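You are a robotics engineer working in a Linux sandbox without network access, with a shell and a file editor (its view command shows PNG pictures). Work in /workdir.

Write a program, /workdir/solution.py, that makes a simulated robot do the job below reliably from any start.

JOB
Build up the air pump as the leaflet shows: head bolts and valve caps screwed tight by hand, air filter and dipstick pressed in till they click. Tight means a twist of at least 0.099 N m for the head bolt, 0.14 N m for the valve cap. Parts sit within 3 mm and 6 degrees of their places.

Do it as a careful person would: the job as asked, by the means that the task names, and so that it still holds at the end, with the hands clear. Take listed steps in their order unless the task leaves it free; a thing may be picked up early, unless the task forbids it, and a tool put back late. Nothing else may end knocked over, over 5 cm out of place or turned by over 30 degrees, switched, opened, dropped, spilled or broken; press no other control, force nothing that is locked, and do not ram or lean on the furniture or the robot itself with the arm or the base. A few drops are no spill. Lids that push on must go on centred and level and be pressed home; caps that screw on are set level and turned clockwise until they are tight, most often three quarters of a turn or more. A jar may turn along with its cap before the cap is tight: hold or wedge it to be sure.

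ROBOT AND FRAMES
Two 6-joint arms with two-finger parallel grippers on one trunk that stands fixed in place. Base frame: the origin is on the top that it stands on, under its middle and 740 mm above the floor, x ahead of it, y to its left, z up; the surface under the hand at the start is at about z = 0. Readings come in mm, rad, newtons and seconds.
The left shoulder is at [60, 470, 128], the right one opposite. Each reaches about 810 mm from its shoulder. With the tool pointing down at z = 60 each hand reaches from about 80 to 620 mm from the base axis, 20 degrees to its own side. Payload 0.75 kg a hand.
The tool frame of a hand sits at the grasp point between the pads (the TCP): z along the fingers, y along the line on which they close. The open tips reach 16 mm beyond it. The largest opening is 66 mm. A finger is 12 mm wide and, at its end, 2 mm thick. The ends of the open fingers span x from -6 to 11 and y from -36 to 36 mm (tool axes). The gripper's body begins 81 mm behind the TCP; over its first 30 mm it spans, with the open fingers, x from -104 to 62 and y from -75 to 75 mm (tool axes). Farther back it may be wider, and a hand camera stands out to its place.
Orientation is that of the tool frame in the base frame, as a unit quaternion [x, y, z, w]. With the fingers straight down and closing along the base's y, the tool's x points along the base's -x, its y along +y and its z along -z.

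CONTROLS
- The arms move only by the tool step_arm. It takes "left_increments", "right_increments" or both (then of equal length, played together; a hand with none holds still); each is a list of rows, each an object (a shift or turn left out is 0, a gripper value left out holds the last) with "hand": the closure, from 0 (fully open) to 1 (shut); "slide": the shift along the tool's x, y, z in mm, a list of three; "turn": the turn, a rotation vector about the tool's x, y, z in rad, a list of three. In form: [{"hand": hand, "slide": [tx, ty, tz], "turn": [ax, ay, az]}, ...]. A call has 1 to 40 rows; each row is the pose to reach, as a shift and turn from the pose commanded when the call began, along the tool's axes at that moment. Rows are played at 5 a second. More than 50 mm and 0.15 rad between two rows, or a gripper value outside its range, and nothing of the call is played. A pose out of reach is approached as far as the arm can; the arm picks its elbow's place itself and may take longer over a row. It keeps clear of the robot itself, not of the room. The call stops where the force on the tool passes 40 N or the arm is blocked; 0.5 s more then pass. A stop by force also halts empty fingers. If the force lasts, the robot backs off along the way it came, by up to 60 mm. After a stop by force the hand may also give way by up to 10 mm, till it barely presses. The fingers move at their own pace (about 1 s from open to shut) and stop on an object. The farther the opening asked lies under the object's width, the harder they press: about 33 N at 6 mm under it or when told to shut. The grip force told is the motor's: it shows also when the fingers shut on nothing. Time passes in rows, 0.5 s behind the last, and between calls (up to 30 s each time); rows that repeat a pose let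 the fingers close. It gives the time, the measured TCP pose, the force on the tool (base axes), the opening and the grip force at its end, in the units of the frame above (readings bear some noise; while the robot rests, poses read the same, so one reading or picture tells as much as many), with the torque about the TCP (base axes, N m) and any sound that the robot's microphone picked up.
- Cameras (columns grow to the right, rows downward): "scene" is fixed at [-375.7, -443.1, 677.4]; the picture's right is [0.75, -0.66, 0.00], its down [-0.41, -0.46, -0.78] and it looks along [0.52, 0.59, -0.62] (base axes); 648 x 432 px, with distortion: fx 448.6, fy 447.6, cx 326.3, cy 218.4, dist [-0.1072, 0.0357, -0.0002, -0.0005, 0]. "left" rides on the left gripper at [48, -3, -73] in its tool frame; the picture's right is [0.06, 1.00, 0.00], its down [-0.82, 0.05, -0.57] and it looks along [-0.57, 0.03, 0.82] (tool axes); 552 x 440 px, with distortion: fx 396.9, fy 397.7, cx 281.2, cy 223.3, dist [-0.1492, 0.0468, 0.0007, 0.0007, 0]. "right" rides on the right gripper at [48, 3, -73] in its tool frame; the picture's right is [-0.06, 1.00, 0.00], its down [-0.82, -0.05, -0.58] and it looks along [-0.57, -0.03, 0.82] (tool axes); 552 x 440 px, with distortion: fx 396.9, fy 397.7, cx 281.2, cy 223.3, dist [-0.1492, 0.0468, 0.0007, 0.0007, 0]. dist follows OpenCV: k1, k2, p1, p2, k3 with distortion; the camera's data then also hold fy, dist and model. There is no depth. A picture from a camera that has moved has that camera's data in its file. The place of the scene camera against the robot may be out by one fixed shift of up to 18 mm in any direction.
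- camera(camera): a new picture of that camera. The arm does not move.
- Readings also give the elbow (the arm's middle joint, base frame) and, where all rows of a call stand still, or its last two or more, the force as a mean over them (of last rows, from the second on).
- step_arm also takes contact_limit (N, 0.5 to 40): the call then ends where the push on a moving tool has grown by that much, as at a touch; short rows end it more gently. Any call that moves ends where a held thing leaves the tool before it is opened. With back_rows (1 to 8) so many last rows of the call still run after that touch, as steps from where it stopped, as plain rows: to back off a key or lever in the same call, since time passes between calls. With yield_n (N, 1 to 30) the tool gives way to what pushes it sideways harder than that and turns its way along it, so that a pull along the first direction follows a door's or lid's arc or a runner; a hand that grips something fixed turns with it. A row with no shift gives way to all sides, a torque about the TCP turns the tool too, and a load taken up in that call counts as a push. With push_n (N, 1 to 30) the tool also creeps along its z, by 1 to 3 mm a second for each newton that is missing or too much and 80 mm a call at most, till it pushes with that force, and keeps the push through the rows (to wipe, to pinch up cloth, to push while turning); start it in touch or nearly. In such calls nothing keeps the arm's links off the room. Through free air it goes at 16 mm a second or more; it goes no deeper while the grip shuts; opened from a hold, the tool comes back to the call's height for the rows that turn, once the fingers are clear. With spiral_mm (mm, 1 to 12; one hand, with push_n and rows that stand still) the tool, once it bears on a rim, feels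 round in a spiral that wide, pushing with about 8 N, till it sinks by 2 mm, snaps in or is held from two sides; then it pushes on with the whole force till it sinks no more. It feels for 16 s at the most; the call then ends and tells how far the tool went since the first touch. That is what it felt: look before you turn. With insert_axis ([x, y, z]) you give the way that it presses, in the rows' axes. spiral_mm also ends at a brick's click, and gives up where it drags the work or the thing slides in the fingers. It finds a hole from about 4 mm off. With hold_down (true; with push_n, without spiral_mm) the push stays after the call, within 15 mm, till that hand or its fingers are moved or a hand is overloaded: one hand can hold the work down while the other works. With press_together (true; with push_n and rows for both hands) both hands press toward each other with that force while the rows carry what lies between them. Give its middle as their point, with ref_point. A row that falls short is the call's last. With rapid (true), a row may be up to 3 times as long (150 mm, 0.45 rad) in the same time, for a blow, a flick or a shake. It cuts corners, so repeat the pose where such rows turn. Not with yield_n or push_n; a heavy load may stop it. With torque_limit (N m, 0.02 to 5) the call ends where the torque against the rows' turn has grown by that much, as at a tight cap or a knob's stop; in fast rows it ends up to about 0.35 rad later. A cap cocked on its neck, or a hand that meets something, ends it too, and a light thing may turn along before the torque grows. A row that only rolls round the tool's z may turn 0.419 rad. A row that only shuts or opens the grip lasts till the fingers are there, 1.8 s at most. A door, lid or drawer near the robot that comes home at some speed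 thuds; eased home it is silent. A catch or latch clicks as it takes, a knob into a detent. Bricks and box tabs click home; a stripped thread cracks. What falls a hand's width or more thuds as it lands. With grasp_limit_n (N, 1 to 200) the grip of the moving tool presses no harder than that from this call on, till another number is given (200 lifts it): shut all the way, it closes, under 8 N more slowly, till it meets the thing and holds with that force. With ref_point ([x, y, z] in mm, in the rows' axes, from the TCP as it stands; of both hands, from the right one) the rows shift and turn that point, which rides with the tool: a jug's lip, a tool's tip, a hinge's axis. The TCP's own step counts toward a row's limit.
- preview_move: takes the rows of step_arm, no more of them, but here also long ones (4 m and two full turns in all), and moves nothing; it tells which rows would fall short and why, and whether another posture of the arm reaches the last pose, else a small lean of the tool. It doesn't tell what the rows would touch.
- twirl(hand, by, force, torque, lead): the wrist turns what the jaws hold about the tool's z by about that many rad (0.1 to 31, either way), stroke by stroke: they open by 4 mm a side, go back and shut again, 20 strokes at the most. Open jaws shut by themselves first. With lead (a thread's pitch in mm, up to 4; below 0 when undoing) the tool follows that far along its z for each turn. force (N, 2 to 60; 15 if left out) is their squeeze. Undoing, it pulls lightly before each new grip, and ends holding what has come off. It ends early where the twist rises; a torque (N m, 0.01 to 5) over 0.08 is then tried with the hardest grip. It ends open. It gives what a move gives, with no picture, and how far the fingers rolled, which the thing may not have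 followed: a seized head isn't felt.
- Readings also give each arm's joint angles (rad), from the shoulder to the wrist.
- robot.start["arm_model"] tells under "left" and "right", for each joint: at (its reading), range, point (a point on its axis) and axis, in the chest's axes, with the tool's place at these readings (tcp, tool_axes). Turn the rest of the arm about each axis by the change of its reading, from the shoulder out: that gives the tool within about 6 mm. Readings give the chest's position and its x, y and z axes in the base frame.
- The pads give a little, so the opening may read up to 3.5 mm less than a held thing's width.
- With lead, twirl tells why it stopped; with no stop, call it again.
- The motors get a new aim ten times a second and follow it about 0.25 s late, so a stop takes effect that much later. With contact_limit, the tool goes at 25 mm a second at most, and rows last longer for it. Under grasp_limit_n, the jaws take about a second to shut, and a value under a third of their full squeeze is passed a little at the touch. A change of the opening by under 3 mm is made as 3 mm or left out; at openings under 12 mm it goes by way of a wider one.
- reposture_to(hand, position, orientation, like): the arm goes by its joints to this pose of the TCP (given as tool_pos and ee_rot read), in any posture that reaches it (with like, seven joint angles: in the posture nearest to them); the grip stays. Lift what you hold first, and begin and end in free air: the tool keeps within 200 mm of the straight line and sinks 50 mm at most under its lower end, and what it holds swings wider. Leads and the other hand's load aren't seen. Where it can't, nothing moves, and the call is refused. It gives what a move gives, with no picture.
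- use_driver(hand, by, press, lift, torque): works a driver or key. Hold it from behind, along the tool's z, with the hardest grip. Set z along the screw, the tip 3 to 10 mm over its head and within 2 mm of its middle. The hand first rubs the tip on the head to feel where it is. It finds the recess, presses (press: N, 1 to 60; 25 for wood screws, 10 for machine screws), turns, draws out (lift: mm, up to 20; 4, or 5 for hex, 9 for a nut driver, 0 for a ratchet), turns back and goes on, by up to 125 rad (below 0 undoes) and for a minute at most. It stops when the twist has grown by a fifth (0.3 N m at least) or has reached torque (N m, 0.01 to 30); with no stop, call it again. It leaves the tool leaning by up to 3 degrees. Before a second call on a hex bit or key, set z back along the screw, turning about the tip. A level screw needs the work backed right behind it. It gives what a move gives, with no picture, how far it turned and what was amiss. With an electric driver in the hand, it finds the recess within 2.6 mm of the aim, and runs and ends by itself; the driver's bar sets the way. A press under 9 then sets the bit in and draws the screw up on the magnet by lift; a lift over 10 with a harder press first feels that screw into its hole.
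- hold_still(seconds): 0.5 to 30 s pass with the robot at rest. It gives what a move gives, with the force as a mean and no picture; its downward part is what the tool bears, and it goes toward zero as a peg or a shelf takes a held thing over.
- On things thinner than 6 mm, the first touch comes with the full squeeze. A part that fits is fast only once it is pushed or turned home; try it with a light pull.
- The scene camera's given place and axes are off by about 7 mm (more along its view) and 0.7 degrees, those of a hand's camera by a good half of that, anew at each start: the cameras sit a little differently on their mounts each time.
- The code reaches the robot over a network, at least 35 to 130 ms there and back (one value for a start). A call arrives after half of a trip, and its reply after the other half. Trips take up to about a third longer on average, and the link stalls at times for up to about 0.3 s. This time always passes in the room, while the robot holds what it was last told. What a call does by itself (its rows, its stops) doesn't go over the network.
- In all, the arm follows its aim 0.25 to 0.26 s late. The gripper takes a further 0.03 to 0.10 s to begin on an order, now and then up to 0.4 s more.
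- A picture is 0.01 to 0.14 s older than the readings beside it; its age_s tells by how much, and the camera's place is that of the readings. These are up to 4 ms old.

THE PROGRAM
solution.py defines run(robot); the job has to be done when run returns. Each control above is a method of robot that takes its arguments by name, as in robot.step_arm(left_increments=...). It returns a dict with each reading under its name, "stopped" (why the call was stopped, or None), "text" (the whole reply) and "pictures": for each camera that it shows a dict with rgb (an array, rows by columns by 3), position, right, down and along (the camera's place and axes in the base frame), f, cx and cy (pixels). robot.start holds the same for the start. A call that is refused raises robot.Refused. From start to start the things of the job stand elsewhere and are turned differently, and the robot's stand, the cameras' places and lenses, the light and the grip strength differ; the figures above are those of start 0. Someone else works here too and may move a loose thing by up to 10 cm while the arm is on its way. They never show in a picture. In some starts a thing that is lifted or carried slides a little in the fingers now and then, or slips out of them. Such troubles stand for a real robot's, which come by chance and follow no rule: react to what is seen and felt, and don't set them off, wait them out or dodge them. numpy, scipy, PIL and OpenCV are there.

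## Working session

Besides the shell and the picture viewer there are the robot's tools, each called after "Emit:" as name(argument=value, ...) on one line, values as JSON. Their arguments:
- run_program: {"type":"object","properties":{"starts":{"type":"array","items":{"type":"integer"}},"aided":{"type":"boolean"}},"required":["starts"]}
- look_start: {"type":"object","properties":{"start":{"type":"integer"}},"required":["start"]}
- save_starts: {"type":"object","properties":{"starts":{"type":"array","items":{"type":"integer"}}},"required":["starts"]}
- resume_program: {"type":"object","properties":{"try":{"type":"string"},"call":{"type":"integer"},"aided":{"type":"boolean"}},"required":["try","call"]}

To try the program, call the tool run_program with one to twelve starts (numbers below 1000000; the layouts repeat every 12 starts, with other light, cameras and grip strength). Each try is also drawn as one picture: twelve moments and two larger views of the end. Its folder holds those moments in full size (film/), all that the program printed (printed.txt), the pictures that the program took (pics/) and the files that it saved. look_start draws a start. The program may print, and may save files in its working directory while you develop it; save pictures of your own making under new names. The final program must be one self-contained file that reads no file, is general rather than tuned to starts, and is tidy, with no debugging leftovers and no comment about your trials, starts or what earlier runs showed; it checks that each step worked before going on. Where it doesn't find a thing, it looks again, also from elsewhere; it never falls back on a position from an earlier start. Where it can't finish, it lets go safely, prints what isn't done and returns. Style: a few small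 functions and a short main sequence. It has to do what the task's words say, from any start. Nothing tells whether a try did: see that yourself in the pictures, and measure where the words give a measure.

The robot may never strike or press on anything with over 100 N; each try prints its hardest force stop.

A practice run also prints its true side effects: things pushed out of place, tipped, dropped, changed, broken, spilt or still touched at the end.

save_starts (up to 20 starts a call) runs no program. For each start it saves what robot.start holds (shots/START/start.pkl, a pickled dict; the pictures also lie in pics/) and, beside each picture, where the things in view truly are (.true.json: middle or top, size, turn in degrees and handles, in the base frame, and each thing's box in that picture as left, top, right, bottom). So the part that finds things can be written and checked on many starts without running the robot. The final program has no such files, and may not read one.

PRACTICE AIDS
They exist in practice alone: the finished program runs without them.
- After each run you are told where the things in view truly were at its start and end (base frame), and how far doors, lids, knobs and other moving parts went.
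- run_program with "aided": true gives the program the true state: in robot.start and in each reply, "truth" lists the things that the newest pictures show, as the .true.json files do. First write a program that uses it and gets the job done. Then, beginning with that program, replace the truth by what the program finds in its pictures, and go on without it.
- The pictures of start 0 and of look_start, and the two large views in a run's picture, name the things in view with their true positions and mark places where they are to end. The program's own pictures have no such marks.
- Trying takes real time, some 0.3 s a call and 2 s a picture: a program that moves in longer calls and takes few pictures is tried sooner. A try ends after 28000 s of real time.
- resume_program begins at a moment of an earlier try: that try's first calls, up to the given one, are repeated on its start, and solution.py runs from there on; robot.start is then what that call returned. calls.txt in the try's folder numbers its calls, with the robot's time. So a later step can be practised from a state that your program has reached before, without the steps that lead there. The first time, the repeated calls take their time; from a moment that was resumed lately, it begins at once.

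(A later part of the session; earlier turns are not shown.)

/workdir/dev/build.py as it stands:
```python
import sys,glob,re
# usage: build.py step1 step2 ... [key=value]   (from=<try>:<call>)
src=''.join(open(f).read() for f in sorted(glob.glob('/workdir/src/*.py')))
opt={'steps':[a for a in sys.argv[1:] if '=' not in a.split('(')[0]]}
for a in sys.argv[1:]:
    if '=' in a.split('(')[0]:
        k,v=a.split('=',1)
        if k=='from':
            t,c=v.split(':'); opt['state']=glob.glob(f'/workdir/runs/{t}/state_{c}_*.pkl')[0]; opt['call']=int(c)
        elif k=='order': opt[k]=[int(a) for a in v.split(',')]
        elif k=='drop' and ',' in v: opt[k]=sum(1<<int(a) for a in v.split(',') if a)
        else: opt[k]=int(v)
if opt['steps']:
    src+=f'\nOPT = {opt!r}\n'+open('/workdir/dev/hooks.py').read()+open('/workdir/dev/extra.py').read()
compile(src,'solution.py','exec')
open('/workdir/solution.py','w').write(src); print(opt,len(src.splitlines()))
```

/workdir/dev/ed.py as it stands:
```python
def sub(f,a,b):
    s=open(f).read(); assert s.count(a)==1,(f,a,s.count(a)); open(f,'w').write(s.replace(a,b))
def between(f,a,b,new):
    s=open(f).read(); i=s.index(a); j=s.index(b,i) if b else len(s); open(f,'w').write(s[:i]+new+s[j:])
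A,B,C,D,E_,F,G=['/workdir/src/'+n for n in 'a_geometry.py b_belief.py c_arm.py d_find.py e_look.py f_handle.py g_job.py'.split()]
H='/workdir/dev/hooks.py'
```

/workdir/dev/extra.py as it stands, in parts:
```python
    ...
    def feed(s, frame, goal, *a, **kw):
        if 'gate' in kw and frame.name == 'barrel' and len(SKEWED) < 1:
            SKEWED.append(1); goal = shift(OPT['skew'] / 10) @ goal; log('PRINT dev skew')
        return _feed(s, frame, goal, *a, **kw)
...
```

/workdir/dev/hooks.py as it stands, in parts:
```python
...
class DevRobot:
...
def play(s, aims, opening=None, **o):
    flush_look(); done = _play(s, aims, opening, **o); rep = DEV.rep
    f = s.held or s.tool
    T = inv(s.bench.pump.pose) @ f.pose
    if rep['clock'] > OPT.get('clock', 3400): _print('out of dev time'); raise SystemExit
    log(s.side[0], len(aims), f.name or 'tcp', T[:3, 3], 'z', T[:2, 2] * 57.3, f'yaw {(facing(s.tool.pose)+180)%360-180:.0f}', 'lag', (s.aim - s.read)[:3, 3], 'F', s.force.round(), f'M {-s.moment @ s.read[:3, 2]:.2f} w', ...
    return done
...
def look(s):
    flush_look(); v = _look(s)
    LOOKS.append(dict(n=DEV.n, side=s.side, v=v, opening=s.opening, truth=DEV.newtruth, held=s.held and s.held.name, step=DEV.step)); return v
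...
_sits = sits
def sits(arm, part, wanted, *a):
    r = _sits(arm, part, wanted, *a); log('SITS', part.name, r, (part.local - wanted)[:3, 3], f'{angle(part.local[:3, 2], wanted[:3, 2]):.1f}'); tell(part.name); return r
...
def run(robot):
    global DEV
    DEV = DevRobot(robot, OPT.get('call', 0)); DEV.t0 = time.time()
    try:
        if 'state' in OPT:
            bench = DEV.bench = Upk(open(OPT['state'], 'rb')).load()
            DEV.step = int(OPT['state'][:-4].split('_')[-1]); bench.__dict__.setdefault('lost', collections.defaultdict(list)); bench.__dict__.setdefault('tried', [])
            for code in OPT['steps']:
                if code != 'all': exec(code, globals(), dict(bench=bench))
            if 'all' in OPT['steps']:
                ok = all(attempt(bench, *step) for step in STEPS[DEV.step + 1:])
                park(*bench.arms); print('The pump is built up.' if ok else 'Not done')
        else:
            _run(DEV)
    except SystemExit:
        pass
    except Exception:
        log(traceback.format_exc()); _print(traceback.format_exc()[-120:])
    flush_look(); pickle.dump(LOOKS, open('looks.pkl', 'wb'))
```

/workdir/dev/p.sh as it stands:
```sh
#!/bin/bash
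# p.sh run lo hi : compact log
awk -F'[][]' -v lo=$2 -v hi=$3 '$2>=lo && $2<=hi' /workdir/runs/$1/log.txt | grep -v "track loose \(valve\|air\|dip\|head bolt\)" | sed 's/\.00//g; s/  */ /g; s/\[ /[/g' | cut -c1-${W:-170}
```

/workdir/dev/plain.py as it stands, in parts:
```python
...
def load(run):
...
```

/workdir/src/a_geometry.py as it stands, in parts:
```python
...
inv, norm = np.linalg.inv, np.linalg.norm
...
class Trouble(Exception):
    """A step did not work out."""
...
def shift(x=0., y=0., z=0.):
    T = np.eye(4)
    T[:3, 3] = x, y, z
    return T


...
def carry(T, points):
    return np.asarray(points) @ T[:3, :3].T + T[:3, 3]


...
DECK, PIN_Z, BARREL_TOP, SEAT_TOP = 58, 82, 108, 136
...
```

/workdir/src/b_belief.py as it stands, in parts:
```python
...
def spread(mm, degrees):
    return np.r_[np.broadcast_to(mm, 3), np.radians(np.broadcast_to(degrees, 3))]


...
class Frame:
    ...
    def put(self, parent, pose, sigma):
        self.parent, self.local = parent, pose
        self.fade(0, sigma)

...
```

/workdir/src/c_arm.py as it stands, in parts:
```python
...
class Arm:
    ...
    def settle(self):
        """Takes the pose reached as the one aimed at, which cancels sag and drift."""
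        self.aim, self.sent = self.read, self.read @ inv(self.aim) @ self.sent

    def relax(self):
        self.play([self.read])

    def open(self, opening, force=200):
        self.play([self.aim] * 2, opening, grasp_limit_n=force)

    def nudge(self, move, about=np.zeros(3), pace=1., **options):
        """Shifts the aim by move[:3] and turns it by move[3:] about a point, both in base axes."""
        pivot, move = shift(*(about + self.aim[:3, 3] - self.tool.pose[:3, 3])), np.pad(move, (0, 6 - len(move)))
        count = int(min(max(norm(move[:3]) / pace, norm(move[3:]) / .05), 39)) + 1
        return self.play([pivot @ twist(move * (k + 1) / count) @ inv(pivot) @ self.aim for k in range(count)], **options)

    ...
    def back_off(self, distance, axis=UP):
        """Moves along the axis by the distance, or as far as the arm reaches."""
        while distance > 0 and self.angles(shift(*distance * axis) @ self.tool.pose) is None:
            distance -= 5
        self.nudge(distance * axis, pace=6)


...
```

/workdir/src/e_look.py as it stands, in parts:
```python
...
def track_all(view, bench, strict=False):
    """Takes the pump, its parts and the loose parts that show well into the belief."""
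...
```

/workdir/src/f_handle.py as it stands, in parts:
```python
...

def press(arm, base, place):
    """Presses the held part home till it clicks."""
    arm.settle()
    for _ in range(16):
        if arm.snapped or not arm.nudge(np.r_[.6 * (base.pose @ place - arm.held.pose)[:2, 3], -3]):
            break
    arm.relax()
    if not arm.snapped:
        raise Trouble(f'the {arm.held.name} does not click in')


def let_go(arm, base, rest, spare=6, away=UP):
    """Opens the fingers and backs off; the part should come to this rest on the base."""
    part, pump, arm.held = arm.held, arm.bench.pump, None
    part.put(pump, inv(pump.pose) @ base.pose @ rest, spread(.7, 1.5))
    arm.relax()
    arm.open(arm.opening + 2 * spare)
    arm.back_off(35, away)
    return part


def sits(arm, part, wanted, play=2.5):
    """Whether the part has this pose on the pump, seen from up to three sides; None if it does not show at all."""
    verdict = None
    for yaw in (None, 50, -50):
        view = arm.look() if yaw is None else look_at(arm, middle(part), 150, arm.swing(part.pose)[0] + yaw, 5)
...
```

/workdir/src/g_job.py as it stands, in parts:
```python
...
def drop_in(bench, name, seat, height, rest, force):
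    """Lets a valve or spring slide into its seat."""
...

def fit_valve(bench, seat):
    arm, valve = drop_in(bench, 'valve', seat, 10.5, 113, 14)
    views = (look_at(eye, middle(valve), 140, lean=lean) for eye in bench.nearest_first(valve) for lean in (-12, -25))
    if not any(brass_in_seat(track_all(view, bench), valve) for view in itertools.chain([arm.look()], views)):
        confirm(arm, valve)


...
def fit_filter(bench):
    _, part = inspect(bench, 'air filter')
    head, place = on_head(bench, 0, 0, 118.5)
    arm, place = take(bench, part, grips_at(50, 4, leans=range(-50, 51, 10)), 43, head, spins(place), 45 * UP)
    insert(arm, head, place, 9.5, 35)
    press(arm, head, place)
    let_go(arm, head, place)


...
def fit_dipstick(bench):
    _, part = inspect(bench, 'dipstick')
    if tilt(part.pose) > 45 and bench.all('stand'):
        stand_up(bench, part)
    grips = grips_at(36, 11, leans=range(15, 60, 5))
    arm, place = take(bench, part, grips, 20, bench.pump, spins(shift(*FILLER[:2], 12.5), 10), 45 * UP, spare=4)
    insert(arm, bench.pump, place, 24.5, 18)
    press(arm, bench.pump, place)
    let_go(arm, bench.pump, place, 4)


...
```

```bash
cd /workdir; cat > /tmp/e3.py <<'EOF'
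exec(open('/workdir/dev/ed.py').read())
between(F, 'def press(', 'def let_go(', '''def press(arm, base, place):
    """Presses the held part home till it clicks: slowly up to 30 N, and by one short stroke beyond that."""
    for stroke in (6, 9, 12, 15):
        arm.relax()
        for _ in range(16):
            if arm.snapped or norm(arm.force) > 30:
                break
            arm.nudge(np.r_[.6 * (base.pose @ place - arm.held.pose)[:2, 3], -3])
        if not arm.snapped:
            arm.play([shift(z=-stroke) @ arm.aim])
        if arm.snapped:
            return arm.relax()
    raise Trouble(f'the {arm.held.name} does not click in')


def tap(arm, point):
    """Comes down lightly on a point with the shut fingertips."""
    opening = arm.opening
    arm.open(0, 10)
    arm.feed(arm.tool, shift(*point - carry(arm.tool.pose, (3.5, 0, 16))) @ arm.tool.pose, push=3, force=10)
    arm.back_off(35)
    arm.open(opening)


''')
sub(G, '''def fit_valve(bench, seat):
    arm, valve = drop_in(bench, 'valve', seat, 10.5, 113, 14)
''', '''def fit_valve(bench, seat):
    """The valve gets a tap, since it can hang in the mouth of its seat."""
    arm, valve = drop_in(bench, 'valve', seat, 10.5, 113, 14)
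    tap(arm, carry(valve.pose, (0, 0, SEAT_TOP + 4 - 113)))
''')
EOF
python3 /tmp/e3.py; python3 dev/build.py all clock=6000 order=22
```

```text
{'steps': ['all'], 'clock': 6000, 'order': [22]} 1972
```

Emit:
resume_program(try="057_start70", call=0)

```text
refused: call: 1 to 2386 in that try
```

Emit:
save_starts(starts=[70,63])

```text
shots/70: start.pkl, pics/000_scene.true.json, pics/000_right.true.json, pics/000_left.true.json
shots/63: start.pkl, pics/000_scene.true.json, pics/000_right.true.json, pics/000_left.true.json
```

```bash
cd /workdir; python3 - <<'EOF'
exec(open('/workdir/dev/ed.py').read())
sub(H, "    DEV = DevRobot(robot, OPT.get('call', 0)); DEV.t0 = time.time()\n", "    DEV = DevRobot(robot, OPT.get('call', 0)); DEV.t0 = time.time()\n    if 'shot' in OPT: DEV.start = DEV.rep = pickle.load(open(f'/workdir/shots/{OPT[\"shot\"]}/start.pkl', 'rb')); DEV.n = 1\n")
EOF
python3 dev/build.py all clock=6000 order=22 shot=70
```

```text
{'steps': ['all'], 'clock': 6000, 'order': [22], 'shot': 70} 1973
```

Emit:
resume_program(try="057_start70", call=1)

```text
start 70: the program ran to its end; ended at 678 s after 537 calls; force stops 8, the hardest at 65 N; side effects: none; picture: runs/059_start70/film.png
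truly, at the start (base frame, mm): piston middle [17.0, 200.0, 17.0], turned -59.0 degrees; piston pin middle [25.0, -100.0, 21.0], turned 1.0 degrees; cylinder barrel middle [12.0, 298.0, 28.0], turned -59.0 degrees; cylinder head middle [123.0, 209.0, 14.0], turned -96.0 degrees; brass valve middle [62.0, -54.0, 7.0], turned -82.0 degrees; valve spring middle [-20.0, -118.0, 8.0], turned -128.0 degrees; brass valve middle [134.0, -251.0, 7.0], turned -102.0 degrees; valve spring middle [34.0, -253.0, 8.0], turned -94.0 degrees; head bolt middle [210.0, -131.0, 57.0], turned -90.0 degrees; head bolt middle [210.0, -167.0, 57.0], turned -90.0 degrees; head bolt middle [210.0, -203.0, 57.0], turned -90.0 degrees; head bolt middle [210.0, -239.0, 57.0], turned -90.0 degrees; valve cap middle [91.0, -112.0, 11.0], turned -90.0 degrees; valve cap middle [144.0, -117.0, 11.0], turned -68.0 degrees; air filter middle [220.0, 336.0, 50.0], turned -90.0 degrees; dipstick middle [220.0, 274.0, 26.0], turned -90.0 degrees
truly, at the end (base frame, mm): piston middle [17.0, 200.0, 17.0], turned -59.0 degrees; piston pin middle [25.0, -100.0, 21.0], turned 1.0 degrees; cylinder barrel middle [12.0, 298.0, 28.0], turned -59.0 degrees; cylinder head middle [123.0, 209.0, 14.0], turned -96.0 degrees; brass valve middle [62.0, -54.0, 7.0], turned -82.0 degrees; valve spring middle [-20.0, -118.0, 8.0], turned -128.0 degrees; brass valve middle [134.0, -251.0, 7.0], turned -102.0 degrees; valve spring middle [34.0, -253.0, 8.0], turned -94.0 degrees; head bolt middle [210.0, -131.0, 57.0], turned -90.0 degrees; head bolt middle [210.0, -167.0, 57.0], turned -90.0 degrees; head bolt middle [210.0, -203.0, 57.0], turned -90.0 degrees; head bolt middle [210.0, -239.0, 57.0], turned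 -90.0 degrees; valve cap middle [91.0, -112.0, 11.0], turned -90.0 degrees; valve cap middle [144.0, -117.0, 11.0], turned -68.0 degrees; air filter middle [220.0, 336.0, 50.0], turned -90.0 degrees; dipstick middle [108.0, 50.0, 34.0], turned 38.0 degrees
[226] fit_dipstick: the dipstick does not click in
[402] fit_dipstick: the dipstick does not click in
[538] The pump is built up.
```

```bash
cd /workdir; cp solution_plain_057.py solution.py; W=175 dev/p.sh 059_start70 160 228 | grep -v "loose crank" | sed 's/yaw [-0-9]* //' | cut -c1-210 | head -90
```

```text
[160] l 3 dipstick [-46.49 1.17 41.80] z [0.06 -0.82] lag [-0.12 -0.37 -0.70] F [-0 2 2] M -0 w 17.8 30.7
[161] l 1 dipstick [-46.60 -0.87 41.48] z [0.07 -0.17] lag [-0.19 0.85 -1.39] F [-0 -3 -0] M -0.02 w 17.8 30.9
[162] l 1 dipstick [-46.01 0.11 39.47] z [-0.04 0.10] lag [-0.80 0.08 -0.07] F [-1 -6 -0] M 0.03 w 17.8 31.1
[163] track held dipstick 0.70 moved [0 0.04 0.09] at [14.21 0.46 44.72] r[-82.59 -144.12 12.02]
[164] l 1 dipstick [-45.99 0.52 39.70] z [-0.10 -0.11] lag [-0.34 -0.58 -0.30] F [0 -4 -2] M -0.03 w 17.8 31.1
[165] l 1 dipstick [-46.09 0.52 39.80] z [-0.10 -0.11] lag [-0.65 -0.71 -0.40] F [-1 -3 -2] M -0.05 w 17.8 30.4
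[166] l 1 dipstick [-46.09 0.52 39.90] z [-0.10 -0.11] lag [-1.01 -0.83 -0.50] F [0 -4 -0] M 0.02 w 17.8 31.0
[167] l 1 dipstick [-46.09 0.52 40.10] z [-0.10 -0.11] lag [-1.36 -0.96 -0.70] F [0 -3 -2] M -0.04 w 17.8 31.2
[168] l 1 dipstick [-46.49 0.33 40.49] z [-0.10 -0] lag [-1.31 -0.99 -1.10] F [1 -4 -2] M 0.02 w 17.8 31.2
[169] l 3 dipstick [-47.58 -1.02 38.98] z [0.02 0.44] lag [-0.43 -0.04 -1.60] F [0 1 1] M 0.02 w 17.8 30.9
[170] l 1 dipstick [-47.58 0.65 38.79] z [0.01 -0.02] lag [-0.23 -1.01 -1.40] F [0 4 -0] M -0 w 17.8 31.0
[171] l 1 dipstick [-47.79 -0.08 39.59] z [0.01 -0.12] lag [0.17 -0.44 -2.20] F [0 6 -1] M 0.02 w 17.8 31.4
[172] l 1 dipstick [-47.99 -0.56 39.68] z [0.01 -0.02] lag [0.69 -0.01 -2.30] F [0 0 -0] M -0.02 w 17.8 30.4
[173] l 1 dipstick [-47.99 -0.95 38.88] z [0.02 0.22] lag [1.13 0.39 -1.50] F [0 -4 0] M 0.03 w 17.8 30.6
[174] l 1 dipstick [-48.08 1.23 37.29] z [0.01 -0.12] lag [1.67 -1.15 0.10] F [0 -6 -1] M 0.01 w 17.8 30.9
[175] l 1 dipstick [-48.08 1.23 37.29] z [0.01 -0.12] lag [2.18 -1.70 0.10] F [0 2 -1] M -0.02 w 17.8 31.3
[176] l 1 dipstick [-47.90 -2.25 39.87] z [0.02 0.34] lag [2.49 0.86 -2.50] F [-0 6 -1] M -0.01 w 17.8 31.5
[177] l 3 dipstick [-46.41 -0.74 38.97] z [0.02 0.08] lag [1.36 0.66 -3.60] F [0 -1 2] M -0 w 17.8 31.1
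[178] l 3 dipstick [-46.50 -0.21 37.47] z [0.13 0.06] lag [1.15 0.43 -4.10] F [-1 -1 1] M 0.02 w 17.8 31.4
[179] l 3 dipstick [-46.69 -0.33 35.08] z [0.13 -0.04] lag [1.17 0.61 -3.70] F [0 -1 3] M 0.01 w 17.8 30.9
[180] l 3 dipstick [-46.79 0.27 33.68] z [0.13 -0.04] lag [1.19 0.07 -4.29] F [-1 -1 1] M 0 w 17.8 30.9
[181] l 3 dipstick [-47.08 0.18 31.49] z [0.12 -0.04] lag [1.45 0.17 -4.09] F [0 -2 2] M 0 w 17.8 31.6
[182] l 3 dipstick [-46.48 0.85 27.50] z [0.12 -0.12] lag [0.81 -0.42 -2.09] F [0 0 1] M 0 w 17.8 30.8
[183] l 3 dipstick [-45.50 0.10 26.79] z [-0.22 0.18] lag [-0.08 -0.24 -3.39] F [1 -2 1] M 0.02 w 17.8 30.5
[184] l 3 dipstick [-45.99 0.52 24.99] z [-0.11 0.29] lag [-0.36 -0.80 -3.59] F [-0 -2 1] M -0.04 w 17.8 31.2
[185] l 3 dipstick [-45.89 1.28 23] z [-0.11 -0.13] lag [-0.87 -1.47 -3.59] F [-1 2 -0] M -0.01 w 17.8 30.6
[186] l 3 dipstick [-46.37 1.88 19.92] z [-0.12 -0.49] lag [-0.85 -2.35 -2.49] F [-0 1 1] M 0.02 w 17.8 30.9
[187] l 3 dipstick [-47.17 0.30 18.02] z [-0 -0.26] lag [-0.32 -1.77 -2.59] F [0 2 0] M 0.01 w 17.8 30.8
[188] l 3 dipstick [-47.27 0.08 17.82] z [-0 -0.25] lag [-0.22 -1.51 -4.39] F [-1 2 7] M -0.05 w 17.8 30.7
[189] l 3 dipstick [-47.36 0.20 17.32] z [-0 -0.26] lag [-0.11 -1.53 -5.89] F [-1 2 3] M -0.03 w 17.8 30.8
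[190] l 3 dipstick [-47.46 -0.06 13.21] z [-0.23 0.08] lag [0.26 -1.44 -3.79] F [-2 1 10] M -0.04 w 17.8 30.9
[191] l 3 dipstick [-47.46 -0.16 13.20] z [-0.22 0.19] lag [0.46 -1.46 -5.79] F [-2 5 13] M -0.04 w 17.8 30.9
[192] l 3 dipstick [-47.37 -0.32 13.09] z [-0.33 0.41] lag [0.66 -1.52 -7.70] F [-0 6 12] M -0.04 w 17.8 31.1
[193] l 1 dipstick [-47.08 0.49 14.79] z [-0.33 0.26] lag [-0.30 -0.70 -1.70] F [1 -5 -2] M -0.02 w 17.8 30.5
[194] track held dipstick 0.71 moved [0.16 0.05 0.17] at [14.01 0.51 44.60] r[-82.66 -144.43 11.94]
[195] l 1 dipstick [-47.23 0.75 16.18] z [-0.67 0.27] lag [0.43 -0.42 -1.43] F [1 -7 -4] M 0.06 w 17.8 30.6
[196] l 4 dipstick [-47.43 0.51 15.38] z [-0.55 0.33] lag [0.68 -0.67 -3.63] F [-0 -0 1] M 0.06 w 17.8 31.4
[197] l 4 dipstick [-47.23 -0.06 13.39] z [-0.67 0.44] lag [0.84 -0.48 -4.63] F [-1 0 2] M 0 w 17.8 30.5
[198] l 4 dipstick [-47.32 -0.03 13.09] z [-0.68 0.41] lag [1.08 -0.44 -7.33] F [0 3 13] M -0.04 w 17.8 30.5
[199] l 4 dipstick [-47.32 -0.10 12.99] z [-0.68 0.62] lag [1.26 -0.51 -10.23] F [-2 4 16] M -0.01 w 17.8 30.9
[200] l 4 dipstick [-47.03 -0.29 12.88] z [-0.90 0.85] lag [1.36 -0.45 -13.13] F [-3 7 21] M -0.04 w 17.8 31.0
[201] l 4 dipstick [-46.83 -0.47 12.58] z [-0.90 0.95] lag [1.17 -0.18 -15.83] F [-2 9 23] M -0.09 w 17.8 31.0
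[202] l 4 dipstick [-46.24 -0.64 11.19] z [-1.01 1.06] lag [0.57 0.20 -17.43] F [-2 11 24] M -0.10 w 17.8 31.0
[203] l 4 dipstick [-46.14 -0.72 9.39] z [-1 1.15] lag [0.01 0.58 -18.63] F [-3 10 30] M -0.14 w 17.8 30.9
[204] TEXT step_arm {} stops so far: 1, the hardest at 49 N | stopped in row 1 (left hand): the force on the tool passed its limit at 49 N (the readings are from after the sto
[204] l 1 dipstick [-45.94 -0.77 9.59] z [-1.35 1.24] lag [0 0 0] F [-0 3 4] M -0.02 w 17.8 31.3
[205] l 1 dipstick [-45.93 -0.79 9.69] z [-1.24 1.25] lag [-0.10 0 -0.10] F [-0 2 3] M -0.01 w 17.8 30.9
[206] l 4 dipstick [-45.94 -0.87 9.59] z [-1.47 1.36] lag [-0.54 0.47 -3] F [-1 5 11] M -0.02 w 17.8 31.5
[207] l 4 dipstick [-45.85 -0.87 9.59] z [-1.58 1.36] lag [-1.18 0.98 -6] F [-1 1 15] M -0.06 w 17.8 31.0
[208] l 4 dipstick [-45.75 -0.86 9.49] z [-1.69 1.35] lag [-1.88 1.50 -8.90] F [-2 5 20] M -0.07 w 17.8 31.4
[209] l 4 dipstick [-45.74 -0.93 9.49] z [-1.81 1.57] lag [-2.54 1.91 -11.90] F [0 8 27] M -0.11 w 17.8 30.6
[210] l 4 dipstick [-45.75 -1.10 9.49] z [-1.92 1.79] lag [-3.20 2.46 -14.90] F [-2 10 32] M -0.13 w 17.8 31.4
[211] TEXT step_arm {} stops so far: 2, the hardest at 51 N | stopped in row 1 (left hand): the force on the tool passed its limit at 51 N (the readings are from after the sto
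[211] l 1 dipstick [-45.56 -1.06 9.69] z [-2.14 1.87] lag [0 0 0] F [0 2 5] M -0.05 w 17.8 31.2
[212] l 1 dipstick [-45.66 -1.09 9.69] z [-2.03 1.89] lag [0 0 0] F [1 2 2] M -0.03 w 17.8 31.0
[213] l 4 dipstick [-45.57 -1.07 9.60] z [-2.36 1.88] lag [-0.61 0.64 -2.90] F [-0 3 11] M -0.01 w 17.8 30.5
[214] l 4 dipstick [-45.47 -1.25 9.60] z [-2.60 2.10] lag [-1.37 1.28 -5.90] F [-1 2 16] M -0.08 w 17.8 31.2
[215] l 4 dipstick [-45.48 -1.41 9.61] z [-2.69 2.44] lag [-2.20 1.92 -8.90] F [-0 5 20] M -0.08 w 17.8 31.0
[216] l 4 dipstick [-45.48 -1.49 9.71] z [-2.81 2.66] lag [-3.02 2.66 -12] F [-0 4 24] M -0.12 w 17.8 31.1
[217] l 4 dipstick [-45.48 -1.49 9.71] z [-2.81 2.66] lag [-3.94 3.54 -15] F [-1 6 30] M -0.11 w 17.8 31.0
[218] TEXT step_arm {} stops so far: 3, the hardest at 61 N | stopped in row 1 (left hand): the force on the tool passed its limit at 61 N (the readings are from after the sto
[218] l 1 dipstick [-45.21 -1.63 9.82] z [-3.12 3.09] lag [0 0 0] F [1 2 5] M -0.04 w 17.8 31.3
[219] l 1 dipstick [-45.30 -1.64 9.92] z [-3.01 3.10] lag [0 0 -0.10] F [0 2 3] M -0.05 w 17.8 31.3
[220] l 4 dipstick [-45.30 -1.64 9.82] z [-3.01 3.10] lag [-1.03 0.97 -3] F [0 2 9] M -0.03 w 17.8 31.1
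[221] l 4 dipstick [-45.31 -1.72 9.83] z [-3.12 3.20] lag [-1.95 1.95 -6] F [-1 3 16] M -0.05 w 17.8 30.9
[222] l 4 dipstick [-45.22 -1.89 9.94] z [-3.34 3.55] lag [-2.88 2.87 -9.10] F [-0 2 20] M -0.04 w 17.8 31.1
[223] l 4 dipstick [-45.23 -1.87 10.15] z [-3.55 3.77] lag [-3.76 3.79 -12.30] F [-0 3 22] M -0.12 w 17.8 31.5
[224] l 4 dipstick [-45.23 -2.05 10.17] z [-3.67 4.12] lag [-4.73 4.80 -15.30] F [0 3 28] M -0.13 w 17.8 30.4
[225] l 4 dipstick [-45.15 -2.14 10.18] z [-3.88 4.36] lag [-5.70 5.93 -18.30] F [0 5 32] M -0.17 w 17.8 31.4
[226] TEXT step_arm {} stops so far: 4, the hardest at 64 N | stopped in row 1 (left hand): the force on the tool passed its limit at 64 N (the readings are from after the sto
[226] l 1 dipstick [-44.96 -2.32 10.31] z [-4.22 4.71] lag [0 0 0] F [-1 7 21] M -0.18 w 17.8 30.8
[226] PRINT fit_dipstick: the dipstick does not click in
[227] r 1 tcp [64.69 -455.70 257.81] z [-0.54 1.64] lag [2.50 2.30 0.70] F [2 2 2] M 0 w 66.0 0.1
[228] l 1 dipstick [-44.95 -2.22 10.40] z [-4.11 4.58] lag [-0.10 0 -0.10] F [2 1 2] M -0.03 w 17.8 31.2
```

```bash
cd /workdir; cat > /tmp/e4.py <<'EOF'
exec(open('/workdir/dev/ed.py').read())
between(F, 'def press(', 'def let_go(', '')
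sub(F, 'def sits(arm', '''def bear_down(arm, frame, goal, force):
    """Pushes a frame on the tool down to just past its goal, till something clicks or it takes that force."""
    arm.settle()
    for _ in range(16):
        miss = (goal - frame.pose)[:3, 3]
        if arm.snapped or norm(arm.force) > force or miss[2] > 3 or not arm.nudge(np.r_[.6 * miss[:2], -3]):
            break
    arm.relax()


def tap(arm, point, force=0):
    """Comes down on a point with the lower end of the shut fingertips, and bears down there with the force."""
    opening, T = arm.opening, arm.tool.pose
    goal = shift(*point - carry(T, (3.6 - np.clip(25 * T[2, 0], -5, 5), 0, 16))) @ T
    arm.open(0, 20)
    arm.feed(arm.tool, goal, push=3, force=10, gate=5)
    if force:
        bear_down(arm, arm.tool, shift(z=-3) @ goal, force)
    arm.back_off(35)
    arm.open(opening)


def press(arm, base, place, top, spare):
    """Presses the held part home till it clicks; one too stiff for the grip is let go and pressed on its top."""
    bear_down(arm, arm.held, base.pose @ place, 26)
    part = let_go(arm, base, place, spare)
    for force in (32, 40, 40):
        if not arm.snapped:
            track_all(arm.look(), arm.bench)
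            tap(arm, carry(part.pose, (0, 0, top)), force)
    if not arm.snapped:
        part.put(None, part.pose, spread(1, 2))
        raise Trouble(f'the {part.name} does not click in')


def sits(arm''')
sub(G, '''    press(arm, head, place)
    let_go(arm, head, place)
''', '''    press(arm, head, place, 60, 6)
''')
sub(G, '''    press(arm, bench.pump, place)
    let_go(arm, bench.pump, place, 4)
''', '''    press(arm, bench.pump, place, 43, 4)
''')
EOF
python3 /tmp/e4.py; python3 dev/build.py all clock=6000 order=22 shot=70
```

```text
{'steps': ['all'], 'clock': 6000, 'order': [22], 'shot': 70} 1982
```

Emit:
resume_program(try="057_start70", call=1)

```text
start 70: the program ran to its end; ended at 290 s after 228 calls; force stops 0; side effects: none; picture: runs/060_start70/film.png
truly, at the start (base frame, mm): piston middle [17.0, 200.0, 17.0], turned -59.0 degrees; piston pin middle [25.0, -100.0, 21.0], turned 1.0 degrees; cylinder barrel middle [12.0, 298.0, 28.0], turned -59.0 degrees; cylinder head middle [123.0, 209.0, 14.0], turned -96.0 degrees; brass valve middle [62.0, -54.0, 7.0], turned -82.0 degrees; valve spring middle [-20.0, -118.0, 8.0], turned -128.0 degrees; brass valve middle [134.0, -251.0, 7.0], turned -102.0 degrees; valve spring middle [34.0, -253.0, 8.0], turned -94.0 degrees; head bolt middle [210.0, -131.0, 57.0], turned -90.0 degrees; head bolt middle [210.0, -167.0, 57.0], turned -90.0 degrees; head bolt middle [210.0, -203.0, 57.0], turned -90.0 degrees; head bolt middle [210.0, -239.0, 57.0], turned -90.0 degrees; valve cap middle [91.0, -112.0, 11.0], turned -90.0 degrees; valve cap middle [144.0, -117.0, 11.0], turned -68.0 degrees; air filter middle [220.0, 336.0, 50.0], turned -90.0 degrees; dipstick middle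 [220.0, 274.0, 26.0], turned -90.0 degrees
truly, at the end (base frame, mm): piston middle [17.0, 200.0, 17.0], turned -59.0 degrees; piston pin middle [25.0, -100.0, 21.0], turned 1.0 degrees; cylinder barrel middle [12.0, 298.0, 28.0], turned -59.0 degrees; cylinder head middle [123.0, 209.0, 14.0], turned -96.0 degrees; brass valve middle [62.0, -54.0, 7.0], turned -82.0 degrees; valve spring middle [-20.0, -118.0, 8.0], turned -128.0 degrees; brass valve middle [134.0, -251.0, 7.0], turned -102.0 degrees; valve spring middle [34.0, -253.0, 8.0], turned -94.0 degrees; head bolt middle [210.0, -131.0, 57.0], turned -90.0 degrees; head bolt middle [210.0, -167.0, 57.0], turned -90.0 degrees; head bolt middle [210.0, -203.0, 57.0], turned -90.0 degrees; head bolt middle [210.0, -239.0, 57.0], turned -90.0 degrees; valve cap middle [91.0, -112.0, 11.0], turned -90.0 degrees; valve cap middle [144.0, -117.0, 11.0], turned -68.0 degrees; air filter middle [220.0, 336.0, 50.0], turned -90.0 degrees; dipstick middle [108.0, 50.0, 34.0], turned -29.0 degrees
[229] The pump is built up.
```

```bash
cd /workdir; cp solution_plain_057.py solution.py; W=175 dev/p.sh 060_start70 186 228 | grep -v "loose crank" | sed 's/yaw [-0-9]* //; s/ z \[[^]]*\]//' | cut -c1-130 | head -60
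```

```text
[186] track held dipstick 0.71 moved [0.04 0.06 0.17] at [14.07 0.50 44.91] r[-83.18 -143.94 12.03]
[187] l 4 dipstick [-46.82 0.17 13.04] lag [0.01 -0.08 -2.39] F [-1 1 8] M 0.02 w 17.8 30.9
[188] l 4 dipstick [-46.91 0.08 12.94] lag [-0 -0.09 -5.29] F [-2 3 15] M 0 w 17.8 31.2
[189] l 4 dipstick [-46.91 -0.17 12.83] lag [-0.06 -0.23 -8.19] F [-2 8 16] M -0.08 w 17.8 30.7
[190] l 4 dipstick [-46.91 -0.29 12.73] lag [-0.01 -0.03 -11.09] F [-2 11 20] M -0.06 w 17.8 30.8
[191] l 4 dipstick [-46.42 -0.27 12.22] lag [-0.37 0.04 -13.59] F [-2 8 23] M -0.07 w 17.8 31.1
[192] l 4 dipstick [-45.93 -0.37 10.93] lag [-1.11 0.20 -15.29] F [-2 10 24] M -0.11 w 17.8 31.0
[193] l 4 dipstick [-45.92 -0.36 9.53] lag [-1.66 0.52 -16.89] F [-2 12 33] M -0.04 w 17.8 31.8
[194] l 1 dipstick [-45.72 0.52 9.94] lag [-0.20 -0.70 -0.40] F [-1 0 -3] M -0.03 w 17.8 31.1
[195] l 1 tcp [-45.19 0.76 57.40] lag [0 0 -0.40] F [-1 0 -2] M -0.02 w 17.8 31.4
[196] l 2 tcp [-44.50 0.76 58.20] lag [-0.70 0 -1.20] F [-0 -1 -3] M 0.02 w 25.7 0.0
[197] l 6 tcp [-44.11 1.41 90.61] lag [-1.20 -0.80 1.30] F [0 -0 -3] M -0 w 25.7 0.0
[198] track on dipstick 0.65 moved [0.21 0.17 0.77] at [-46.77 0.17 13.24] r[-0.02 0.18 60]
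[199] l 2 tcp [-44.99 1.40 91.75] lag [-0.40 -0.70 0.10] F [-1 -2 -1] M 0.02 w 0.0 24.2
[200] l 1 tcp [-44.49 0.89 92.15] lag [0.47 0.05 -0.40] F [0 3 -1] M 0 w 0.0 23.2
[201] l 1 tcp [-44.19 0.99 92.25] lag [0.83 -0.19 -0.50] F [0 3 -0] M 0.02 w 0.0 24.3
[202] l 1 tcp [-44.19 0.89 92.35] lag [1.32 -0.30 -0.60] F [-0 2 -0] M 0 w 0.0 24.5
[203] l 1 tcp [-44.09 0.89 92.35] lag [1.71 -0.45 -0.60] F [0 2 0] M 0 w 0.0 23.7
[204] l 1 tcp [-44.09 0.79 91.85] lag [2.13 -0.49 -0.10] F [-1 6 -1] M 0.06 w 0.0 24.4
[205] l 1 tcp [-43.89 0.59 91.06] lag [2.36 -0.38 0.70] F [0 4 0] M 0.05 w 0.0 23.8
[206] l 1 tcp [-43.89 0.39 91.16] lag [2.66 -0.18 0.60] F [0 4 -1] M 0.04 w 0.0 23.8
[207] l 1 tcp [-43.10 0.28 91.36] lag [2.16 -0.08 0.40] F [0 4 -1] M 0.04 w 0.0 25.0
[208] l 3 tcp [-42.89 0.09 86.37] lag [1.96 0.12 -1.52] F [-0 -1 2] M 0.03 w 0.0 24.2
[209] l 3 tcp [-42.78 -0.80 81.30] lag [1.86 1.04 -1.34] F [-1 -1 2] M 0.02 w 0.0 24.6
[210] l 1 tcp [-41.98 0.10 81.11] lag [0.99 0.70 -1.14] F [-1 -2 0] M 0 w 0.0 24.8
[211] l 1 tcp [-41.98 0.30 80.91] lag [0.44 0.51 -0.94] F [-0 -2 0] M 0 w 0.0 24.7
[212] l 1 tcp [-41.88 0.50 80.81] lag [-0.20 0.31 -0.84] F [0 -1 1] M 0.01 w 0.0 24.4
[213] l 1 tcp [-42.48 2.20 80.43] lag [-0.21 -1.39 -0.44] F [0 3 0] M 0.03 w 0.0 24.2
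[214] l 3 tcp [-42.47 0.11 76.34] lag [-0.44 -0.23 0.66] F [-0 -1 1] M -0.01 w 0.0 24.6
[215] l 3 tcp [-42.67 -0.99 75.93] lag [-0.49 0.88 -1.42] F [0 -1 2] M -0.03 w 0.0 24.4
[216] l 2 tcp [-42.77 -0.89 74.64] lag [-0.53 1.46 -2.19] F [-0 -0 3] M -0.02 w 0.0 24.3
[217] l 1 tcp [-42.56 -1.29 74.34] lag [-0.82 2.47 -2.66] F [-2 -4 8] M -0.02 w 0.0 24.3
[218] l 4 tcp [-42.75 -1.39 74.22] lag [-0.16 1.10 -2.90] F [-0 -1 12] M -0.01 w 0.0 24.7
[219] l 4 tcp [-42.94 -1.49 74.21] lag [-0.21 2.26 -5.90] F [-1 -2 15] M 0.02 w 0.0 24.4
[220] l 4 tcp [-42.84 -1.79 73.90] lag [-0.44 3.68 -8.60] F [0 -2 17] M -0.02 w 0.0 24.0
[221] l 4 tcp [-42.73 -2.29 73.59] lag [-0.73 5.49 -11.30] F [0 -2 19] M -0.02 w 0.0 24.1
[222] TEXT step_arm {} heard: snap
[222] l 4 tcp [-42.92 -0.78 73.09] lag [-0.79 5.59 -13.80] F [-1 -0 24] M -0.01 w 0.0 24.2
[223] l 1 tcp [-43.13 -0.98 73.48] lag [0.20 0.20 -0.40] F [-0 -3 0] M -0.03 w 0.0 24.0
[224] l 6 tcp [-44.02 0.98 105.49] lag [1 -1.90 2.50] F [0 -0 -3] M -0.04 w 0.0 24.7
[225] l 2 tcp [-43.91 1.48 106.09] lag [0.90 -2.40 1.90] F [-0 -1 -3] M 0.02 w 25.9 0.0
[226] r 1 tcp [59.48 -454.65 258.91] lag [5.30 1.20 0.10] F [2 1 2] M 0.01 w 66.0 0.1
[227] l 1 tcp [-44.11 2.49 104.69] lag [0.20 -1 1.40] F [0 -6 -1] M -0 w 25.9 0.1
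```

```bash
cd /workdir; cat >> dev/extra.py <<'EOF'
if OPT.get('fingertip'):
    _bear_down = bear_down
    def bear_down(arm, frame, goal, force):
        if frame is arm.tool: _bear_down(arm, frame, goal, force)
EOF
python3 dev/build.py all clock=6000 order=21,22 fingertip=1 from=052_start58:1379 >/dev/null; python3 dev/build.py all clock=6000 fingertip=1 from=052_start58:1379
```

```text
{'steps': ['all'], 'clock': 6000, 'fingertip': 1, 'state': '/workdir/runs/052_start58/state_1379_17.pkl', 'call': 1379} 1986
```

Emit:
resume_program(try="052_start58", call=1379)

```text
start 58: the program ran to its end; ended at 2284 s after 474 calls; force stops 0; side effects: none; picture: runs/061_start58/film.png
truly, at the start (base frame, mm): piston middle [17.0, 200.0, 17.0], turned -59.0 degrees; piston pin middle [25.0, -100.0, 21.0], turned 1.0 degrees; cylinder barrel middle [12.0, 298.0, 28.0], turned -59.0 degrees; cylinder head middle [123.0, 209.0, 14.0], turned -96.0 degrees; brass valve middle [62.0, -54.0, 7.0], turned -82.0 degrees; valve spring middle [-20.0, -118.0, 8.0], turned -128.0 degrees; brass valve middle [134.0, -251.0, 7.0], turned -102.0 degrees; valve spring middle [34.0, -253.0, 8.0], turned -94.0 degrees; head bolt middle [210.0, -131.0, 57.0], turned -90.0 degrees; head bolt middle [210.0, -167.0, 57.0], turned -90.0 degrees; head bolt middle [210.0, -203.0, 57.0], turned -90.0 degrees; head bolt middle [210.0, -239.0, 57.0], turned -90.0 degrees; valve cap middle [91.0, -112.0, 11.0], turned -90.0 degrees; valve cap middle [144.0, -117.0, 11.0], turned -68.0 degrees; air filter middle [220.0, 336.0, 50.0], turned -90.0 degrees; dipstick middle [220.0, 274.0, 26.0], turned -90.0 degrees
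truly, at the end (base frame, mm): cylinder barrel middle [155.0, 50.0, 86.0], turned -90.0 degrees; cylinder head middle [155.0, 50.0, 122.0], turned -90.0 degrees; head bolt middle [177.0, 72.0, 98.0], turned 88.0 degrees; head bolt middle [177.0, 28.0, 98.0], turned -129.0 degrees; head bolt middle [133.0, 72.0, 98.0], turned -153.0 degrees; head bolt middle [133.0, 28.0, 98.0], turned -63.0 degrees; valve cap middle [155.0, 2.0, 140.0], turned -96.0 degrees; valve cap middle [155.0, 98.0, 140.0], turned -44.0 degrees; air filter middle [155.0, 50.0, 148.0], turned -134.0 degrees; dipstick middle [108.0, 50.0, 34.0], turned -29.0 degrees; silicone spray can middle [543.0, 495.0, 100.0], turned -84.0 degrees; wood block middle [542.0, -428.0, 20.0], turned -87.0 degrees; grease tin middle [545.0, -300.0, 30.0], turned -85.0 degrees; leaflet middle [426.0, 76.0, 133.0], turned -89.0 degrees; crankcase middle [147.0, 50.0, 46.0], turned -90.0 degrees; carton middle [543.0, 613.0, 20.0], turned -87.0 degrees
[1853] The pump is built up.
```

```bash
cd /workdir; cp solution_plain_057.py solution.py; n=$(grep "heard: snap" runs/061_start58/log.txt | sed 's/^\[\([0-9]*\)\].*/\1/'); echo $n; for k in $n; do W=175 dev/p.sh 061_start58 $((k-7)) $((k+1)) | grep -v "track" | sed 's/yaw [-0-9]* //' | cut -c1-130; echo; done
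```

```text
1752 1844
[1745] l 4 tcp [-0.02 -4.60 195.86] z [0.40 -0.67] lag [-0.31 0.33 -3.10] F [1 -4 9] M -0 w 0.0 0.2
[1746] l 4 tcp [-0.11 -4.19 195.85] z [0.39 -1] lag [-0.49 0.09 -6.10] F [0 -5 10] M -0 w 0.0 0.3
[1747] l 4 tcp [-0.01 -4.70 196.14] z [0.55 -1.32] lag [-0.80 0.52 -9.40] F [0 -1 14] M 0.03 w 0.0 0.1
[1748] l 4 tcp [-0.10 -4.29 196.13] z [0.63 -1.73] lag [-0.98 0.34 -12.40] F [-0 -2 16] M 0.01 w 0.0 0.4
[1749] l 4 tcp [0 -4.79 196.11] z [0.70 -2.46] lag [-1.30 0.82 -15.40] F [1 0 19] M 0.02 w 0.0 0.1
[1750] l 4 tcp [0 -4.89 196.10] z [0.78 -2.71] lag [-1.59 1.20 -18.40] F [-0 -1 20] M 0.04 w 0.0 0.3
[1751] l 4 tcp [0 -4.79 196.10] z [0.78 -2.86] lag [-1.88 1.44 -21.40] F [1 -2 22] M 0 w 0.0 0.2
[1752] TEXT step_arm {} heard: snap
[1752] l 4 tcp [-0.19 -3.48 195.30] z [0.94 -2.87] lag [-1.97 0.42 -23.60] F [-1 1 24] M 0.01 w 0.0 0.0
[1753] l 1 tcp [-0.29 -3.08 195.49] z [1.02 -3.11] lag [0.10 -0.40 -0.20] F [0 0 -2] M 0 w 0.0 0.6

[1837] l 2 tcp [-45.73 -0.91 75.38] z [24.86 0.67] lag [-0.60 0.44 -2.60] F [0 2 7] M -0.01 w 0.0 0.0
[1838] l 2 tcp [-45.63 -0.81 75.28] z [24.86 0.81] lag [-0.70 0.53 -3.88] F [-1 2 8] M -0.02 w 0.0 0.0
[1839] l 1 tcp [-45.84 -1.22 77.18] z [24.96 0.81] lag [0.20 0.40 -1.90] F [-0 3 -0] M 0.03 w 0.0 0.1
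[1840] l 4 tcp [-46.02 -1.61 75.28] z [24.96 0.47] lag [0.20 0.92 -1.10] F [-1 -0 8] M -0.01 w 0.0 0.0
[1841] l 4 tcp [-46.02 -1.80 75.07] z [24.95 0.36] lag [0.31 1.88 -3.90] F [-0 -1 12] M 0.02 w 0.0 0.0
[1842] l 4 tcp [-45.80 -2.50 74.77] z [25.15 -0.03] lag [0.22 3.46 -6.60] F [-1 -1 15] M -0.03 w 0.0 0.0
[1843] l 4 tcp [-45.79 -2.40 74.65] z [25.16 -0.48] lag [0.20 4.66 -9.50] F [-3 -1 18] M -0.01 w 0.0 0.1
[1844] TEXT step_arm {} heard: snap
[1844] l 4 tcp [-46.28 -1.29 73.85] z [25.15 -0.81] lag [0.68 4.79 -11.70] F [-2 0 22] M -0 w 0.0 0.1
[1845] l 1 tcp [-46.38 -0.89 74.24] z [25.15 -0.92] lag [0.10 -0.40 -0.40] F [1 0 -2] M -0.03 w 0.0 0.0
```

```bash
cd /workdir; cp -r src src_old10; python3 dev/build.py; python3 -c "import solution"; awk 'length>125{print FILENAME": "FNR}' solution.py; grep -c "DEV\|OPT\|pickle" solution.py; diff solution_plain_057.py solution.py | grep -c '^[<>]'
```

```text
{'steps': []} 1794
0
86
```

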